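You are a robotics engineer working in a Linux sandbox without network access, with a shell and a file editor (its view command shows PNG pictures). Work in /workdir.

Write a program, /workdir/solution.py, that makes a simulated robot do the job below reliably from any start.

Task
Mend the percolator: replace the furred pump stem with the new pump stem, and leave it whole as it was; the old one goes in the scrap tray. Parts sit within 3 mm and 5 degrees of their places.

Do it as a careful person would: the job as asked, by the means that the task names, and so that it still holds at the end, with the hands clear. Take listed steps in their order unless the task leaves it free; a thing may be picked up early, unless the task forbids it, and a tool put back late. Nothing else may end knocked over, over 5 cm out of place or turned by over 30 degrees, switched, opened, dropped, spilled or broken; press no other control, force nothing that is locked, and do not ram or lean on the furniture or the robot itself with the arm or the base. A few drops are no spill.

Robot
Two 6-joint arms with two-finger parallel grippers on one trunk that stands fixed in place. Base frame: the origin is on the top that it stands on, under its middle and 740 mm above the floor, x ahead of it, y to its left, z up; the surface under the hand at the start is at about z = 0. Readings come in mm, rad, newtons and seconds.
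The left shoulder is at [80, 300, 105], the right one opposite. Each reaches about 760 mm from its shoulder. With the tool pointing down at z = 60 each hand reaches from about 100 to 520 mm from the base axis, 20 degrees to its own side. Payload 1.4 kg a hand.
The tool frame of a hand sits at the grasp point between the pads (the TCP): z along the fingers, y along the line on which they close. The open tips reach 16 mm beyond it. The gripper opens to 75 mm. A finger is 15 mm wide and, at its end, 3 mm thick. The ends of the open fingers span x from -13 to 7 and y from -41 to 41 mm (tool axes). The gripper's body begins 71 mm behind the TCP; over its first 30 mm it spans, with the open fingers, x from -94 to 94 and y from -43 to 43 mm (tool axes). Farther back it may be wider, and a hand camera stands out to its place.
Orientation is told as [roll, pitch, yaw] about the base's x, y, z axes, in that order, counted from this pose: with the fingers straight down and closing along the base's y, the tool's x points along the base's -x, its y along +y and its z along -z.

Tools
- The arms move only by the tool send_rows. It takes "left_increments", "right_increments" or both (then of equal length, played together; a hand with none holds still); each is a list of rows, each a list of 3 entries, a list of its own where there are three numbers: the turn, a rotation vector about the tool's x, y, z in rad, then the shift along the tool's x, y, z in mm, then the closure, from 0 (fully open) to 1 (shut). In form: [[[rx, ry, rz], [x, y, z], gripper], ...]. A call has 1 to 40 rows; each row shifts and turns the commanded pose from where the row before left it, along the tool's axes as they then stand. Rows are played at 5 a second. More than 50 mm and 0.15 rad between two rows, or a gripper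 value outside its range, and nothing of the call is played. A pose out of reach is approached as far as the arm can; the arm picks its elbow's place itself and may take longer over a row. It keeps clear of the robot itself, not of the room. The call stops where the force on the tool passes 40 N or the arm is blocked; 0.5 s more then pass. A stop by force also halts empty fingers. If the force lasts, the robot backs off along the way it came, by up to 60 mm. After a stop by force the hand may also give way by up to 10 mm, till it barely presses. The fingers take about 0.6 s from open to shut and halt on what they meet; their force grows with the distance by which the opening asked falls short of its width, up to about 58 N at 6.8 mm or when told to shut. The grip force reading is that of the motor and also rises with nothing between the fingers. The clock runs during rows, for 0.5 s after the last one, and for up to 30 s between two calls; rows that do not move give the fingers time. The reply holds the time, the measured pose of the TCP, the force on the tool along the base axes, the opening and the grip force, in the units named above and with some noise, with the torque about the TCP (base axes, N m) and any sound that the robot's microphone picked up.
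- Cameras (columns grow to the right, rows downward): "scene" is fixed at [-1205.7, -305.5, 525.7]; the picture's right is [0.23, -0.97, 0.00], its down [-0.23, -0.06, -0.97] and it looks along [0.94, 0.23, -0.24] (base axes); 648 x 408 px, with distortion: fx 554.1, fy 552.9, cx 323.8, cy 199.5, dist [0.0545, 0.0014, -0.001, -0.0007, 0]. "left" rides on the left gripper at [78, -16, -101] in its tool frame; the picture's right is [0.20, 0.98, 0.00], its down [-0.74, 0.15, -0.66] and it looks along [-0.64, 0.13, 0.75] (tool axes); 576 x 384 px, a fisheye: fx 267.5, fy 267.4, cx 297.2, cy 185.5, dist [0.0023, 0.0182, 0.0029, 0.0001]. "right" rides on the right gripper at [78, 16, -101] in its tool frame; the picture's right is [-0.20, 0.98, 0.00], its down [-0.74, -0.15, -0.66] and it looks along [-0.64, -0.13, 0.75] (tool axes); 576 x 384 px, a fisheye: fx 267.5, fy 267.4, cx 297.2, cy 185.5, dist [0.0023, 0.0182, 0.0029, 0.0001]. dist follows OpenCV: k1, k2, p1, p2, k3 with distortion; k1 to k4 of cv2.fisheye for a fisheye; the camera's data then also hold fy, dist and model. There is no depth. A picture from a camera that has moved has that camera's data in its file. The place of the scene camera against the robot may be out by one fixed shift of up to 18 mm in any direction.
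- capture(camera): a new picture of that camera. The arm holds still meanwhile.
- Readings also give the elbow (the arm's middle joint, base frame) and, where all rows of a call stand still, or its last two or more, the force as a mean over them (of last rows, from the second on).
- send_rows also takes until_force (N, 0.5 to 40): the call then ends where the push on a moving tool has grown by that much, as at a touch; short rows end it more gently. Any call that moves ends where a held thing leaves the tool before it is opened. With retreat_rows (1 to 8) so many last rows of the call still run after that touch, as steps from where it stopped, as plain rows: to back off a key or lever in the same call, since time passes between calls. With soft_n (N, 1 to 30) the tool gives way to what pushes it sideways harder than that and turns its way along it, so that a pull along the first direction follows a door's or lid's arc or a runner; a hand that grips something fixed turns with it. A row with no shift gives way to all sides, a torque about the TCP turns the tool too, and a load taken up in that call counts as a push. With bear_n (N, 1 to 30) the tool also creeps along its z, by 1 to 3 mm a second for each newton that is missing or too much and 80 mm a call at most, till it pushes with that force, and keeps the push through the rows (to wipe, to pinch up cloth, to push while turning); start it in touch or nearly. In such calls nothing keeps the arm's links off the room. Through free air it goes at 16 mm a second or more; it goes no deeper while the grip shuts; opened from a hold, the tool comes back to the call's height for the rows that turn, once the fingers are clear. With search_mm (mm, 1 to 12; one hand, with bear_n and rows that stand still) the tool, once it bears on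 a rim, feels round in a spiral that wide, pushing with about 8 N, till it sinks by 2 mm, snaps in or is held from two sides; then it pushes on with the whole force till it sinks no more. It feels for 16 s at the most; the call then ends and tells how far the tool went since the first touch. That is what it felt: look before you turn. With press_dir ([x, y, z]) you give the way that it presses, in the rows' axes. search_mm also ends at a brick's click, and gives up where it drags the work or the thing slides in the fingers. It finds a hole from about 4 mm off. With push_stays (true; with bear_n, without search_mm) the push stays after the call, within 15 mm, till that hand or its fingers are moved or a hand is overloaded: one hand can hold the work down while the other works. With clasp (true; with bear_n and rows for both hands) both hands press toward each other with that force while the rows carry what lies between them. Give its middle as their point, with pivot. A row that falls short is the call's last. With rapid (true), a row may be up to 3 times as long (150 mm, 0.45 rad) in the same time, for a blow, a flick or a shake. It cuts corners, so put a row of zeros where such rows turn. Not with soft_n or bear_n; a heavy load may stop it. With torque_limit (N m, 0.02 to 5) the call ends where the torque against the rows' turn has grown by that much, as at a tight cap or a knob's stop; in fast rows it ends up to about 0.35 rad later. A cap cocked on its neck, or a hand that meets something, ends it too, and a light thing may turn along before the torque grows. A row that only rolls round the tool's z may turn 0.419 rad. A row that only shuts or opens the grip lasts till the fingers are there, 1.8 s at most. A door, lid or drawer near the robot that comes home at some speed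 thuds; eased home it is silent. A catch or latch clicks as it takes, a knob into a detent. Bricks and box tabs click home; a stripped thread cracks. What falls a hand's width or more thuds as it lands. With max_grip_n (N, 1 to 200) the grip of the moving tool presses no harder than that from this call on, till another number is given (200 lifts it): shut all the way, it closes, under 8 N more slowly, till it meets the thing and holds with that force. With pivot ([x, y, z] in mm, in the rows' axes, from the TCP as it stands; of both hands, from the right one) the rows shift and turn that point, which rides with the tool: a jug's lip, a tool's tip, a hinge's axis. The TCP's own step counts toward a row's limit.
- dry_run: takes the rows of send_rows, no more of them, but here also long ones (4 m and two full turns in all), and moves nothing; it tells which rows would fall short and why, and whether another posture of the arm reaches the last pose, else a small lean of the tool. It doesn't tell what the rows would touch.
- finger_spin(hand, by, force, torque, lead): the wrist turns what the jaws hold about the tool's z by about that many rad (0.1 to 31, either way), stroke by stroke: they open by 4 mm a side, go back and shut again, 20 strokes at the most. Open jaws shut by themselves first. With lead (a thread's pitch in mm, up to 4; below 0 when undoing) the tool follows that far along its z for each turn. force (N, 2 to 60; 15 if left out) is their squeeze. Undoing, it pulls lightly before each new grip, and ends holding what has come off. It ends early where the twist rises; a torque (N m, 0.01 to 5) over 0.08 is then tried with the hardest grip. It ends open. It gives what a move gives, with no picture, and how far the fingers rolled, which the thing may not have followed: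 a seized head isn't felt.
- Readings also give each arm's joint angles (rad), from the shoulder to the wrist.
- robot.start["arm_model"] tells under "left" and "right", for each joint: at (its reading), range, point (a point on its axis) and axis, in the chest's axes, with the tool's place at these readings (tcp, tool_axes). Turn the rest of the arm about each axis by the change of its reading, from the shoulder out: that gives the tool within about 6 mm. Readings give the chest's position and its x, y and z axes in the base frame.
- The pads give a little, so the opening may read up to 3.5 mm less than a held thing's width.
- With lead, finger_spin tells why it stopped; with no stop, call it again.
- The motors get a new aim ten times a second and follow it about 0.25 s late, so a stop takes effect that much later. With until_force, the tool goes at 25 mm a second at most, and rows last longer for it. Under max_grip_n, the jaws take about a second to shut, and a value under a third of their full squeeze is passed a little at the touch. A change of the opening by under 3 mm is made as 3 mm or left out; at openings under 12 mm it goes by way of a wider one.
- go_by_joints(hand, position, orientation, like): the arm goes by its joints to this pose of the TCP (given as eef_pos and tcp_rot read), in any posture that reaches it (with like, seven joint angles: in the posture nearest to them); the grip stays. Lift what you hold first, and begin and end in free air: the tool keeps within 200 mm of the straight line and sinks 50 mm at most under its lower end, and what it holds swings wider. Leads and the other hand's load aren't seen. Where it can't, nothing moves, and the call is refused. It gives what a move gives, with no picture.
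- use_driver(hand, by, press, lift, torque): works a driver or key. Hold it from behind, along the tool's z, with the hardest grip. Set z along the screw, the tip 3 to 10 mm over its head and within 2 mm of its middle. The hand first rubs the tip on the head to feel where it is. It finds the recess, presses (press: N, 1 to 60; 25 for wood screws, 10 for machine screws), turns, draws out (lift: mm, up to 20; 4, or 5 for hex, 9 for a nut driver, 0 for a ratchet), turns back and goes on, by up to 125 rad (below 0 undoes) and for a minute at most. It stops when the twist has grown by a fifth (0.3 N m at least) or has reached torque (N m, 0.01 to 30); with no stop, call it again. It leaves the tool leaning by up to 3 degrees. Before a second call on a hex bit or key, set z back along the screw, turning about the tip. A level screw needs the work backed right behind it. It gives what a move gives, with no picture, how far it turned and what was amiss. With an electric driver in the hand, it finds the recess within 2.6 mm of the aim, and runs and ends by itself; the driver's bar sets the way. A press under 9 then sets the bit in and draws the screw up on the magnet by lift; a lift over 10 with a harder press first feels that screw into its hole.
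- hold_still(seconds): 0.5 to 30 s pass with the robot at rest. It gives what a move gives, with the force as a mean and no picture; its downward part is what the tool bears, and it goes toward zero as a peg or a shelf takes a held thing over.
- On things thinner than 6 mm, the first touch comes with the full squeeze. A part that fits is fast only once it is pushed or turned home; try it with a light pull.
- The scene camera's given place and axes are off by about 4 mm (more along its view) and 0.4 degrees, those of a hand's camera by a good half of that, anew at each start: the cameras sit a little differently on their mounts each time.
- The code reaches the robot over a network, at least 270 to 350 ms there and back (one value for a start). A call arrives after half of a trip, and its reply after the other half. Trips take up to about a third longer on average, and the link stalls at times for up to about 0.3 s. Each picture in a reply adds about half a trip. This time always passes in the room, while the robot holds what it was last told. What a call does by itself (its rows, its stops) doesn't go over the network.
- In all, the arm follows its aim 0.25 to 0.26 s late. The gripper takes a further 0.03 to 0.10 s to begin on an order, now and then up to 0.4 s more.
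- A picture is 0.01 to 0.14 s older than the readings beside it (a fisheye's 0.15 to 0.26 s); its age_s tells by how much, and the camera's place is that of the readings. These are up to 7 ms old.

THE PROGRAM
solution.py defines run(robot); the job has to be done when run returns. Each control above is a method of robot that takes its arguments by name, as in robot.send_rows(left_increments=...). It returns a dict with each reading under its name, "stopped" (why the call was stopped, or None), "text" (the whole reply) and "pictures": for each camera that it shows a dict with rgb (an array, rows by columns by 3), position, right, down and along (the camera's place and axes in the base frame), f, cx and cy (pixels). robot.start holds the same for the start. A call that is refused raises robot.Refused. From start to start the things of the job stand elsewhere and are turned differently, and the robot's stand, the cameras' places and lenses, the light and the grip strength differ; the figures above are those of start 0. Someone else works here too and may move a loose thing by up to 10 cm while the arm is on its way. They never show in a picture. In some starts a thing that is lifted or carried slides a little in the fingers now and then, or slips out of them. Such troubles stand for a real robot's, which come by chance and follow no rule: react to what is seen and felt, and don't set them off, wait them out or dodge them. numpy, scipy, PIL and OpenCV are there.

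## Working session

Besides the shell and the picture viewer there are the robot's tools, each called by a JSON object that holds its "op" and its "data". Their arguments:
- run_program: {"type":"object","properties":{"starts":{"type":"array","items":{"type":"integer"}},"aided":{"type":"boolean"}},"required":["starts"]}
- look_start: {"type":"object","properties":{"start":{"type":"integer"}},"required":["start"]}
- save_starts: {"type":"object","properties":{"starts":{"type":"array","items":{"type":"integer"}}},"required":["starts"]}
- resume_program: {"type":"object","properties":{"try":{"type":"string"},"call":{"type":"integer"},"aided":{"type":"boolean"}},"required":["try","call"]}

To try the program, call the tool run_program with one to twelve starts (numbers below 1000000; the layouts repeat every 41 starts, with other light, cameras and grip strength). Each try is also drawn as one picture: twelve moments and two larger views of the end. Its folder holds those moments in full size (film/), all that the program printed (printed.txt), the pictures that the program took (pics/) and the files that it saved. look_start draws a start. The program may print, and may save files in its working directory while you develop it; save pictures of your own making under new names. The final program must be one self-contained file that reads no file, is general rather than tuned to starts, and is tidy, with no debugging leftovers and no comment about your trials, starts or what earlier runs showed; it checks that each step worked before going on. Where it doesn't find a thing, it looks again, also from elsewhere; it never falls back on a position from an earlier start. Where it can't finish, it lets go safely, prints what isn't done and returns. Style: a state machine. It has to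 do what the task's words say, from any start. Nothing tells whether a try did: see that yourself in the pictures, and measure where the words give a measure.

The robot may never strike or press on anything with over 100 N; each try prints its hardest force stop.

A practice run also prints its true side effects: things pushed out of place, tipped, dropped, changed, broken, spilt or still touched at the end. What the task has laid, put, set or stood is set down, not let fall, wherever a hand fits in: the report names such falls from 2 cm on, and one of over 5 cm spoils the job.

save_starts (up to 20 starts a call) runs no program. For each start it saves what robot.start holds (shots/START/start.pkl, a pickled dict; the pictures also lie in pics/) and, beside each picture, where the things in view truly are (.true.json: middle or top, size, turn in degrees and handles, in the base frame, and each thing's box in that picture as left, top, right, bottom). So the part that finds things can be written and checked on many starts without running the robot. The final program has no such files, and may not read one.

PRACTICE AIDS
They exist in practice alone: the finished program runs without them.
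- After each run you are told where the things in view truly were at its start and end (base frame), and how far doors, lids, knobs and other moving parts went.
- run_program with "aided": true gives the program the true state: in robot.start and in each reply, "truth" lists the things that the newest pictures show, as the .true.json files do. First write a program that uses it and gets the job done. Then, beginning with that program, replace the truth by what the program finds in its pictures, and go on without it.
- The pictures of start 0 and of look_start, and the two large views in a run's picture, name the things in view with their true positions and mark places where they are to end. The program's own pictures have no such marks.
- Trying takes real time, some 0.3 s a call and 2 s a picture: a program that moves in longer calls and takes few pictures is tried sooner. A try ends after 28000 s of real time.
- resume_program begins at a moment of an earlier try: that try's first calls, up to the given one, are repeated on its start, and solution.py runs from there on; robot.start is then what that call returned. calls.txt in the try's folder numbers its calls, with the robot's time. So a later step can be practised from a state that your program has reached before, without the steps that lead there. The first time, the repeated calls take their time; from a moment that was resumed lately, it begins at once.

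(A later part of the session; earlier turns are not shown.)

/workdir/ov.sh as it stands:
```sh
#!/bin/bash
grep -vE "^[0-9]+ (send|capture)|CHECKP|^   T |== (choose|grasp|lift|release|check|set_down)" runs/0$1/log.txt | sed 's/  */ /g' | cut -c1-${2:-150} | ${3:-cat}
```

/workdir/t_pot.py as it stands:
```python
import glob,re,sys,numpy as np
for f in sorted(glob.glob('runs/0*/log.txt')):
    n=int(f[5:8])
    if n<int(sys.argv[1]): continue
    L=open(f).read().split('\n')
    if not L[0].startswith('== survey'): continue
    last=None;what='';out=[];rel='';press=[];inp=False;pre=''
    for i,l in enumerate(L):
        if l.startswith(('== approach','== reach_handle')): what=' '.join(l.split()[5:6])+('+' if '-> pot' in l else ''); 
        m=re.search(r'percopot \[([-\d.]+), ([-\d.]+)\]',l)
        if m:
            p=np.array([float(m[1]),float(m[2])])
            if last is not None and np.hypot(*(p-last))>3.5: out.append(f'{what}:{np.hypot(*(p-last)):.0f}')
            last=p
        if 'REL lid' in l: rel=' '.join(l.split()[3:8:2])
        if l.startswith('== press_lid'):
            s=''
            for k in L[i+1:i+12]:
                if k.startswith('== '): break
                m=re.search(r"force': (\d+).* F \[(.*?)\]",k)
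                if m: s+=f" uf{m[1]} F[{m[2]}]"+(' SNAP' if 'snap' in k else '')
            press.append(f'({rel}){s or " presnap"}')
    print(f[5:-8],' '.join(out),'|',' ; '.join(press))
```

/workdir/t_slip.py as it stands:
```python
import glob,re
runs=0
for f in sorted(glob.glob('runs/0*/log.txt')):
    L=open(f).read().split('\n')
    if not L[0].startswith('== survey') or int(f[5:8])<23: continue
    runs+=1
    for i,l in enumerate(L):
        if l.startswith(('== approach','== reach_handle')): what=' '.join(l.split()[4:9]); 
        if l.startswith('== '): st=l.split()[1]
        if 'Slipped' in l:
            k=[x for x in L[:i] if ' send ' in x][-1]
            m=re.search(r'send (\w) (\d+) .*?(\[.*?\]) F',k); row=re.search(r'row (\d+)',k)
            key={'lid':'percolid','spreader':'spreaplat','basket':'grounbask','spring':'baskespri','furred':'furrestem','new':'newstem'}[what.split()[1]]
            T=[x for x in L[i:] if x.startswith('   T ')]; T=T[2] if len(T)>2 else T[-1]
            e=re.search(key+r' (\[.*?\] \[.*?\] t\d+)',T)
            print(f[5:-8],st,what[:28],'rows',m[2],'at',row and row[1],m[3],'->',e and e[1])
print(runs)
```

{"op": "run_program", "data": {"starts": [86,103,109,117,104,93,115,107,85,111,113,84], "aided": true}}

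```text
start 86: the program ran to its end; ended at 662 s after 306 calls; force stops 0; side effects: none; picture: runs/045_start86/film.png
truly, at the start (base frame, mm): percolator pot middle [281.0, 106.0, 63.0], turned -29.0 degrees; new pump stem middle [242.0, -50.0, 69.0], turned -68.0 degrees; perc scrap top [400.0, -200.0, 4.0], turned -90.0 degrees; scrap tray middle [400.0, -200.0, 14.0], turned -90.0 degrees; percolator leaflet middle [619.0, 173.0, 133.0], turned -98.0 degrees; coffee can middle [720.0, -400.0, 70.0], turned -100.0 degrees
truly, at the end (base frame, mm): percolator pot middle [286.0, 128.0, 63.0], turned -41.0 degrees; furred pump stem middle [409.0, -199.0, 73.0], turned -58.0 degrees; perc scrap top [400.0, -200.0, 4.0], turned -90.0 degrees; scrap tray middle [400.0, -200.0, 14.0], turned -90.0 degrees
The percolator is mended.

start 103: the program ran to its end; ended at 675 s after 300 calls; force stops 0; side effects: none; picture: runs/045_start103/film.png
truly, at the start (base frame, mm): percolator pot middle [201.0, -2.0, 63.0], turned -102.0 degrees; new pump stem middle [197.0, -179.0, 69.0], turned -125.0 degrees; percolator lid middle [202.0, 4.0, 143.0], turned -102.0 degrees; perc scrap top [400.0, -300.0, 4.0], turned -90.0 degrees; scrap tray middle [400.0, -300.0, 14.0], turned -90.0 degrees; percolator leaflet middle [524.0, 64.0, 133.0], turned -105.0 degrees; coffee can middle [720.0, -500.0, 70.0], turned -100.0 degrees
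truly, at the end (base frame, mm): percolator pot middle [202.0, 1.0, 63.0], turned -104.0 degrees; percolator lid middle [203.0, 7.0, 143.0], turned -103.0 degrees; furred pump stem middle [400.0, -300.0, 73.0], turned -81.0 degrees; perc scrap top [400.0, -300.0, 4.0], turned -90.0 degrees; scrap tray middle [400.0, -300.0, 14.0], turned -90.0 degrees
The percolator is mended.

start 109: the program ran to its end; ended at 631 s after 220 calls; force stops 0; side effects: none; picture: runs/045_start109/film.png
truly, at the start (base frame, mm): percolator pot middle [337.0, 159.0, 63.0], turned -32.0 degrees; new pump stem middle [249.0, -129.0, 69.0], turned 171.0 degrees; spreader plate middle [332.0, 162.0, 122.0], turned -32.0 degrees; percolator lid middle [332.0, 162.0, 143.0], turned -32.0 degrees; furred pump stem middle [332.0, 162.0, 73.0], turned -32.0 degrees; perc scrap top [400.0, -200.0, 4.0], turned -90.0 degrees; scrap tray middle [400.0, -200.0, 14.0], turned -90.0 degrees; percolator leaflet middle [612.0, 183.0, 133.0], turned -79.0 degrees; coffee can middle [720.0, -400.0, 70.0], turned -100.0 degrees
truly, at the end (base frame, mm): percolator pot middle [335.0, 161.0, 63.0], turned -33.0 degrees; spreader plate middle [330.0, 164.0, 122.0], turned -33.0 degrees; percolator lid middle [365.0, 299.0, 24.0], turned -11.0 degrees; furred pump stem middle [330.0, 164.0, 73.0], turned -33.0 degrees
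set_down: something slipped from the left hand
seek: the lid isn't to be found
seek: the lid isn't to be found
seek: the lid isn't to be found
Not done: the spring isn't seated on the new stem; the new stem isn't seated on the pot; the basket isn't seated on the new stem; the spreader plate isn't seated on the new stem; the lid isn't seated on the pot; the furred stem isn't in the scrap tray

start 117: the program ran to its end; ended at 662 s after 302 calls; force stops 0; side effects: none; picture: runs/045_start117/film.png
truly, at the start (base frame, mm): percolator pot middle [275.0, 100.0, 63.0], turned -60.0 degrees; perc scrap top [400.0, -200.0, 4.0], turned -90.0 degrees; scrap tray middle [400.0, -200.0, 14.0], turned -90.0 degrees; percolator leaflet middle [584.0, 247.0, 133.0], turned -99.0 degrees; coffee can middle [720.0, -400.0, 70.0], turned -100.0 degrees
truly, at the end (base frame, mm): percolator pot middle [276.0, 99.0, 63.0], turned -60.0 degrees; new pump stem middle [274.0, 104.0, 73.0], turned 128.0 degrees; spreader plate middle [274.0, 104.0, 122.0], turned -64.0 degrees; percolator lid middle [273.0, 104.0, 143.0], turned -59.0 degrees; furred pump stem middle [408.0, -199.0, 73.0], turned -129.0 degrees; perc scrap top [400.0, -200.0, 4.0], turned -90.0 degrees; scrap tray middle [400.0, -200.0, 14.0], turned -90.0 degrees
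The percolator is mended.

start 104: the program ran to its end; ended at 654 s after 289 calls; force stops 0; side effects: none; picture: runs/045_start104/film.png
truly, at the start (base frame, mm): new pump stem middle [446.0, 69.0, 69.0], turned -155.0 degrees; perc scrap top [334.0, -202.0, 4.0], turned -174.0 degrees; scrap tray middle [334.0, -202.0, 14.0], turned -174.0 degrees; percolator leaflet middle [612.0, 41.0, 133.0], turned -89.0 degrees; coffee can middle [720.0, -400.0, 70.0], turned -100.0 degrees
truly, at the end (base frame, mm): furred pump stem middle [336.0, -199.0, 73.0], turned -161.0 degrees; perc scrap top [334.0, -202.0, 4.0], turned -174.0 degrees; scrap tray middle [334.0, -202.0, 14.0], turned -174.0 degrees
finish: the left arm didn't get through
The percolator is mended.

start 93: the program ran to its end; ended at 2008 s after 637 calls; force stops 0; side effects: none; picture: runs/045_start93/film.png
truly, at the start (base frame, mm): percolator pot middle [312.0, 154.0, 63.0], turned -57.0 degrees; new pump stem middle [289.0, -35.0, 69.0], turned -51.0 degrees; percolator lid middle [309.0, 159.0, 143.0], turned -57.0 degrees; perc scrap top [400.0, -200.0, 4.0], turned -90.0 degrees; scrap tray middle [400.0, -200.0, 14.0], turned -90.0 degrees; percolator leaflet middle [638.0, 266.0, 133.0], turned -101.0 degrees; coffee can middle [720.0, -400.0, 70.0], turned -100.0 degrees
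truly, at the end (base frame, mm): percolator pot middle [309.0, 155.0, 63.0], turned -58.0 degrees; spreader plate middle [294.0, 312.0, 8.0], turned -15.0 degrees; percolator lid middle [257.0, 490.0, 24.0], turned 15.0 degrees
align: something slipped from the left hand
seek: the spreader plate isn't to be found
seek: the right arm didn't get through
seek: the right arm didn't get through
seek: the right arm didn't get through
seek: the right arm didn't get through
seek: the right arm didn't get through
seek: the right arm didn't get through
seek: the spreader plate isn't to be found
Not done: the spreader plate isn't seated on the new stem; the lid isn't seated on the pot; the furred stem isn't in the scrap tray

start 115: the program ran to its end; ended at 675 s after 325 calls; force stops 0; side effects: none; picture: runs/045_start115/film.png
truly, at the start (base frame, mm): percolator pot middle [298.0, 106.0, 63.0], turned -105.0 degrees; new pump stem middle [115.0, -55.0, 69.0], turned 58.0 degrees; spreader plate middle [299.0, 112.0, 122.0], turned -105.0 degrees; percolator lid middle [299.0, 112.0, 143.0], turned -105.0 degrees; perc scrap top [350.0, -150.0, 4.0], turned -90.0 degrees; percolator leaflet middle [552.0, 299.0, 133.0], turned -100.0 degrees; scrap tray middle [350.0, -150.0, 14.0], turned -90.0 degrees; coffee can middle [670.0, -350.0, 70.0], turned -100.0 degrees
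truly, at the end (base frame, mm): percolator pot middle [298.0, 106.0, 63.0], turned -106.0 degrees; new pump stem middle [301.0, 113.0, 73.0], turned 100.0 degrees; spreader plate middle [302.0, 112.0, 122.0], turned -106.0 degrees; percolator lid middle [300.0, 112.0, 143.0], turned -110.0 degrees; furred pump stem middle [351.0, -156.0, 73.0], turned -129.0 degrees; perc scrap top [350.0, -150.0, 4.0], turned -90.0 degrees; percolator leaflet middle [552.0, 299.0, 133.0], turned -100.0 degrees
align: something slipped from the left hand
align: something slipped from the left hand
The percolator is mended.

start 107: the program ran to its end; ended at 618 s after 288 calls; force stops 0; side effects: none; picture: runs/045_start107/film.png
truly, at the start (base frame, mm): percolator pot middle [342.0, 122.0, 63.0], turned -151.0 degrees; new pump stem middle [267.0, -113.0, 69.0], turned 12.0 degrees; spreader plate middle [348.0, 125.0, 122.0], turned -151.0 degrees; percolator lid middle [348.0, 125.0, 143.0], turned -151.0 degrees; perc scrap top [400.0, -200.0, 4.0], turned -90.0 degrees; scrap tray middle [400.0, -200.0, 14.0], turned -90.0 degrees; percolator leaflet middle [669.0, 133.0, 133.0], turned -96.0 degrees; coffee can middle [720.0, -400.0, 70.0], turned -100.0 degrees
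truly, at the end (base frame, mm): percolator pot middle [343.0, 124.0, 63.0], turned -151.0 degrees; furred pump stem middle [401.0, -196.0, 73.0], turned -174.0 degrees; perc scrap top [400.0, -200.0, 4.0], turned -90.0 degrees; scrap tray middle [400.0, -200.0, 14.0], turned -90.0 degrees
The percolator is mended.

start 85: the program ran to its end; ended at 621 s after 274 calls; force stops 0; side effects: none; picture: runs/045_start85/film.png
truly, at the start (base frame, mm): percolator pot middle [314.0, 126.0, 63.0], turned -46.0 degrees; new pump stem middle [395.0, -69.0, 69.0], turned -128.0 degrees; percolator lid middle [309.0, 130.0, 143.0], turned -46.0 degrees; perc scrap top [311.0, -226.0, 4.0], turned -179.0 degrees; scrap tray middle [311.0, -226.0, 14.0], turned -179.0 degrees; coffee can middle [670.0, -450.0, 70.0], turned -100.0 degrees; percolator leaflet middle [637.0, 30.0, 133.0], turned -94.0 degrees
truly, at the end (base frame, mm): percolator pot middle [315.0, 128.0, 63.0], turned -44.0 degrees; new pump stem middle [312.0, 133.0, 73.0], turned -113.0 degrees; spreader plate middle [313.0, 134.0, 122.0], turned -47.0 degrees; percolator lid middle [311.0, 133.0, 143.0], turned -44.0 degrees; furred pump stem middle [316.0, -226.0, 73.0], turned -122.0 degrees; perc scrap top [311.0, -226.0, 4.0], turned -179.0 degrees; scrap tray middle [311.0, -226.0, 14.0], turned -179.0 degrees
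The percolator is mended.

start 111: the program ran to its end; ended at 646 s after 306 calls; force stops 0; side effects: none; picture: runs/045_start111/film.png
truly, at the start (base frame, mm): percolator pot middle [212.0, 21.0, 63.0], turned -67.0 degrees; new pump stem middle [365.0, 101.0, 69.0], turned -103.0 degrees; spreader plate middle [209.0, 27.0, 122.0], turned -67.0 degrees; percolator lid middle [209.0, 27.0, 143.0], turned -67.0 degrees; perc scrap top [400.0, -300.0, 4.0], turned -90.0 degrees; scrap tray middle [400.0, -300.0, 14.0], turned -90.0 degrees; percolator leaflet middle [632.0, -21.0, 133.0], turned -79.0 degrees; coffee can middle [720.0, -500.0, 70.0], turned -100.0 degrees
truly, at the end (base frame, mm): percolator pot middle [211.0, 20.0, 63.0], turned -68.0 degrees; new pump stem middle [208.0, 25.0, 73.0], turned -135.0 degrees; spreader plate middle [208.0, 25.0, 122.0], turned -69.0 degrees; percolator lid middle [208.0, 26.0, 143.0], turned -68.0 degrees; furred pump stem middle [407.0, -303.0, 73.0], turned -73.0 degrees; perc scrap top [400.0, -300.0, 4.0], turned -90.0 degrees; scrap tray middle [400.0, -300.0, 14.0], turned -90.0 degrees
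grasp: the basket isn't where it was
The percolator is mended.

start 113: the program ran to its end; ended at 602 s after 293 calls; force stops 0; side effects: none; picture: runs/045_start113/film.png
truly, at the start (base frame, mm): percolator pot middle [414.0, 151.0, 63.0], turned -110.0 degrees; new pump stem middle [64.0, 113.0, 69.0], turned 0.0 degrees; spreader plate middle [416.0, 157.0, 122.0], turned -110.0 degrees; percolator lid middle [416.0, 157.0, 143.0], turned -110.0 degrees; furred pump stem middle [416.0, 157.0, 73.0], turned -110.0 degrees; coffee can middle [297.0, -509.0, 70.0], turned -145.0 degrees; scrap tray middle [212.0, -141.0, 14.0], turned -135.0 degrees; percolator leaflet middle [661.0, -26.0, 133.0], turned -153.0 degrees
truly, at the end (base frame, mm): percolator pot middle [415.0, 151.0, 63.0], turned -109.0 degrees; percolator lid middle [417.0, 156.0, 143.0], turned -109.0 degrees; furred pump stem middle [212.0, -150.0, 73.0], turned -158.0 degrees; perc scrap top [212.0, -141.0, 4.0], turned -135.0 degrees; coffee can middle [297.0, -509.0, 70.0], turned -145.0 degrees
The percolator is mended.

start 84: the program ran to its end; ended at 688 s after 313 calls; force stops 0; side effects: none; picture: runs/045_start84/film.png
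truly, at the start (base frame, mm): percolator pot middle [288.0, 59.0, 63.0], turned -61.0 degrees; new pump stem middle [74.0, -111.0, 69.0], turned 42.0 degrees; percolator lid middle [285.0, 65.0, 143.0], turned -61.0 degrees; perc scrap top [367.0, -269.0, 4.0], turned 36.0 degrees; scrap tray middle [367.0, -269.0, 14.0], turned 36.0 degrees; percolator leaflet middle [620.0, -65.0, 133.0], turned -97.0 degrees; coffee can middle [720.0, -500.0, 70.0], turned -100.0 degrees
truly, at the end (base frame, mm): percolator pot middle [285.0, 61.0, 63.0], turned -62.0 degrees; percolator lid middle [282.0, 66.0, 143.0], turned -61.0 degrees; furred pump stem middle [364.0, -263.0, 73.0], turned -77.0 degrees; perc scrap top [367.0, -269.0, 4.0], turned 36.0 degrees; scrap tray middle [367.0, -269.0, 14.0], turned 36.0 degrees
The percolator is mended.
```

```bash
cd /workdir; python t_slip.py | tail -5 | cut -c1-190; grep -h "bar shift" runs/045*/log.txt | tr '\n' ';'; python t_pot.py 45 | cut -c1-100; ./ov.sh 45_start109 150 | sed -n '/Slipped/,$p' | head -14;  ./ov.sh 45_start93 150 | sed -n '/Slipped/,$p' | head -12; grep -B4 "didn't get through" runs/045_start104/log.txt runs/045_start93/log.txt -h | grep -v capture | cut -c1-330 | head -14
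```

```text
045_start109 set_down left lid -> [257.8 491. rows 26 at 10 [350.5, 275.4, 183.3] -> [365.0, 299.0] [-36.0, 85.0] t138
045_start115 align left basket -> new stem rows 29 at 4 [225.0, 588.7, 120.4] -> [247.0, 609.0] [0.0, 40.0] t0
045_start115 align left lid -> pot pitch rows 22 at 5 [254.1, 484.8, 175.7] -> [252.0, 491.0] [0.0, 47.0] t0
045_start93 align left spreader plate -> new rows 15 at 4 [253.4, 262.6, 195.5] -> [294.0, 312.0] [0.0, 15.0] t180
67
   bar shift 3.1 dark 0.67 width 13;   bar shift -3.0 dark 0.67 width 13;   bar shift 1.5 dark 0.67 width 12;   bar shift 2.9 dark 0.67 width 13;   bar shift 0.0 dark 0.67 width 13;   bar shift 4.5 dark 0.67 width 14;   bar shift 1.0 dark 0.67 width 13;   bar shift -2.4 dark 0.67 width 14;   bar shift -1.0 dark 0.67 width 13;   bar shift 3.0 dark 0.67 width 13;   bar shift 1.1 dark 0.67 width 13;   bar shift -3.0 dark 0.67 width 13;045_start103 lid:4 | (-0.8 -1.0 25) uf22 F[-2.4, 3.8, 9.4] SNAP
045_start104 lid:4 | (2.0 3.7 25) uf22 F[-0.4, 4.6, 8.9] SNAP
045_start107  | (1.6 -0.0 25) uf22 F[-3.0, 0.7, 12.2] SNAP
045_start109  | 
045_start111  | (0.2 2.7 25) uf22 F[0.6, 4.4, 9.8] SNAP
045_start113  | (1.0 -0.2 25) uf22 F[-2.6, 0.3, 1.7] SNAP
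045_start115  | (1.4 2.4 25) uf22 F[-2.5, 2.6, 8.2] SNAP
045_start117  | (-0.7 1.2 25) uf22 F[-3.1, 3.1, 9.1] SNAP
045_start84 lid:4 | (2.2 3.5 25) uf22 F[-2.8, 2.4, 7.9] SNAP
045_start85  | (1.3 0.2 25) uf22 F[-3.3, 3.3, 8.9] SNAP
045_start86 lid:23 | (0.1 2.5 25) uf22 F[-3.1, 2.0, 9.0] SNAP
045_start93  | 
!! set_down Slipped('something slipped from the left hand')
== recover call 68
== seek call 69
 sight lid reach 450 - | true ([365.0, 299.0, 24.0], 138)
 sight lid reach 450 - | true ([365.0, 299.0, 24.0], 138)
 sight lid reach 450 [316.5 -9.7 23.8] yaw 0 lean 0 | true ([365.0, 299.0, 24.0], 138)
 sight lid reach 30 - | true ([365.0, 299.0, 24.0], 138)
 sight lid reach 30 - | true ([365.0, 299.0, 24.0], 138)
 sight lid reach 450 - | true ([365.0, 299.0, 24.0], 138)
 sight lid reach 450 - | true ([365.0, 299.0, 24.0], 138)
 sight lid reach 450 [442.4 178.2 23.5] yaw 0 lean 0 | true ([365.0, 299.0, 24.0], 138)
 sight lid reach 30 - | true ([365.0, 299.0, 24.0], 138)
 sight lid reach 30 - | true ([365.0, 299.0, 24.0], 138)
 sight lid reach 450 - | true ([365.0, 299.0, 24.0], 138)
!! align Slipped('something slipped from the left hand')
== recover call 222
== seek call 223
 sight spreader plate reach 450 - | true ([294.0, 312.0, 8.0], 180)
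 sight spreader plate reach 450 - | true ([294.0, 312.0, 8.0], 180)
 sight spreader plate reach 450 - | true ([294.0, 312.0, 8.0], 180)
 sight spreader plate reach 450 [298.6 309.4 7.9] yaw 0 lean 0 | true ([294.0, 312.0, 8.0], 180)
 sight spreader plate reach 30 - | true ([294.0, 312.0, 8.0], 180)
 sight spreader plate reach 30 - | true ([294.0, 312.0, 8.0], 180)
 sight spreader plate reach 450 - | true ([294.0, 312.0, 8.0], 180)
 sight spreader plate reach 450 - | true ([294.0, 312.0, 8.0], 180)
 sight spreader plate reach 450 [299.6 325.7 9.1] yaw 0 lean 0 | true ([294.0, 312.0, 8.0], 180)
== finish call 287
288 send l 40  t 651.7 [310.7, 513.5, 207.4] F [0.8, 0.3, -0.1] w 74.8 0.1
289 send l 5  t 653.7 [251.3, 552.2, 211.1] F [-0.1, -0.6, -0.5] w 74.8 0.1
   ?? command off 1.4 deg, lag [4.6 2.1 2.5]
!!  finish Trouble("the left arm didn't get through")
--
   sight spreader plate reach 30 - | true ([294.0, 312.0, 8.0], 180)
328 send l 19  t 852.2 [236.0, 545.9, 229.3] F [-1.0, -0.3, -0.2] w 74.5 0.0
329 send r 40  t 862.9 [-72.6, -80.7, 293.5] F [0.7, -0.6, 1.5] w 74.8 0.0
330 send r 9  t 864.3 [-94.8, -41.2, 266.1] F [-0.4, 1.2, 0.0] w 74.8 0.0 right hand out of reach, approached as far as the arm can: row 3 (row 3: the arm would meet the robot's body; short by 12.0 mm and 0.052 rad)
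!!  seek Trouble("the right arm didn't get through")
--
   sight spreader plate reach 450 - | true ([294.0, 312.0, 8.0], 180)
380 send l 7  t 1044.1 [235.0, 545.9, 229.5] F [-0.7, -0.6, -0.1] w 74.5 0.0
```

```bash
cd /workdir && ls && wc -l src/* && cat conf.json && ls runs | tail -15
```

```text
__pycache__
build.py
calset.pkl
calset2_0.pkl
calset2_1.pkl
cam.py
conf.json
core.py
dev.py
devjob.py
dims.py
e1.py
e2.py
e_tmp.py
ed.py
exp1.py
exp10.py
exp11.py
exp12.py
exp2.py
exp3.py
exp4.py
exp5.py
exp6.py
exp7.py
exp8.py
exp9.py
fit.py
good_023.py
good_039.py
harness.py
kin.py
lg.sh
mont.py
ov.sh
pics
reg.pkl
runs
sfm.py
shots
show.py
sl.sh
solution.py
springcalls.py
src
start0
stub.sh
t_15.py
t_bas.py
t_bias.py
t_body.py
t_c15.py
t_c16.py
t_cal.py
t_cal2.py
t_cal3.py
t_cal4.py
t_cal5.py
t_cal6.py
t_check.py
t_dims.py
t_dims2.py
t_fp.py
t_fr.py
t_grip.py
t_handle.py
t_held.py
t_ik.py
t_k.py
t_lean.py
t_level.py
t_lid.py
t_lie.py
t_map.py
t_meet.py
t_mod.py
t_mod2.py
t_mod3.py
t_nud.py
t_off.py
t_plan.py
t_plane.py
t_pot.py
t_pp.py
t_pp2.py
t_prep.py
t_probe.py
t_reg.py
t_reg2.py
t_rel.py
t_rel2.py
t_right.py
t_route.py
t_scale.py
t_scale2.py
t_search.py
t_seat.py
t_set.py
t_slip.py
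t_spr.py
t_tilt.py
t_touch.py
t_un.py
t_x.py
t_z.py
tab.py
tips.py
train.py
v
vf.py
view.py
vp.py
zoom.py
    38 src/00_head.py
   153 src/10_geometry.py
   198 src/20_pictures.py
   204 src/25_shapes.py
    22 src/26_parts.py
   155 src/30_arm.py
   131 src/40_room.py
   228 src/45_search.py
   205 src/50_bench.py
   257 src/55_plan.py
   632 src/60_job.py
  2223 total
{}
042_start74
043_start74
044_start66
045_start103
045_start104
045_start107
045_start109
045_start111
045_start113
045_start115
045_start117
045_start84
045_start85
045_start86
045_start93
```

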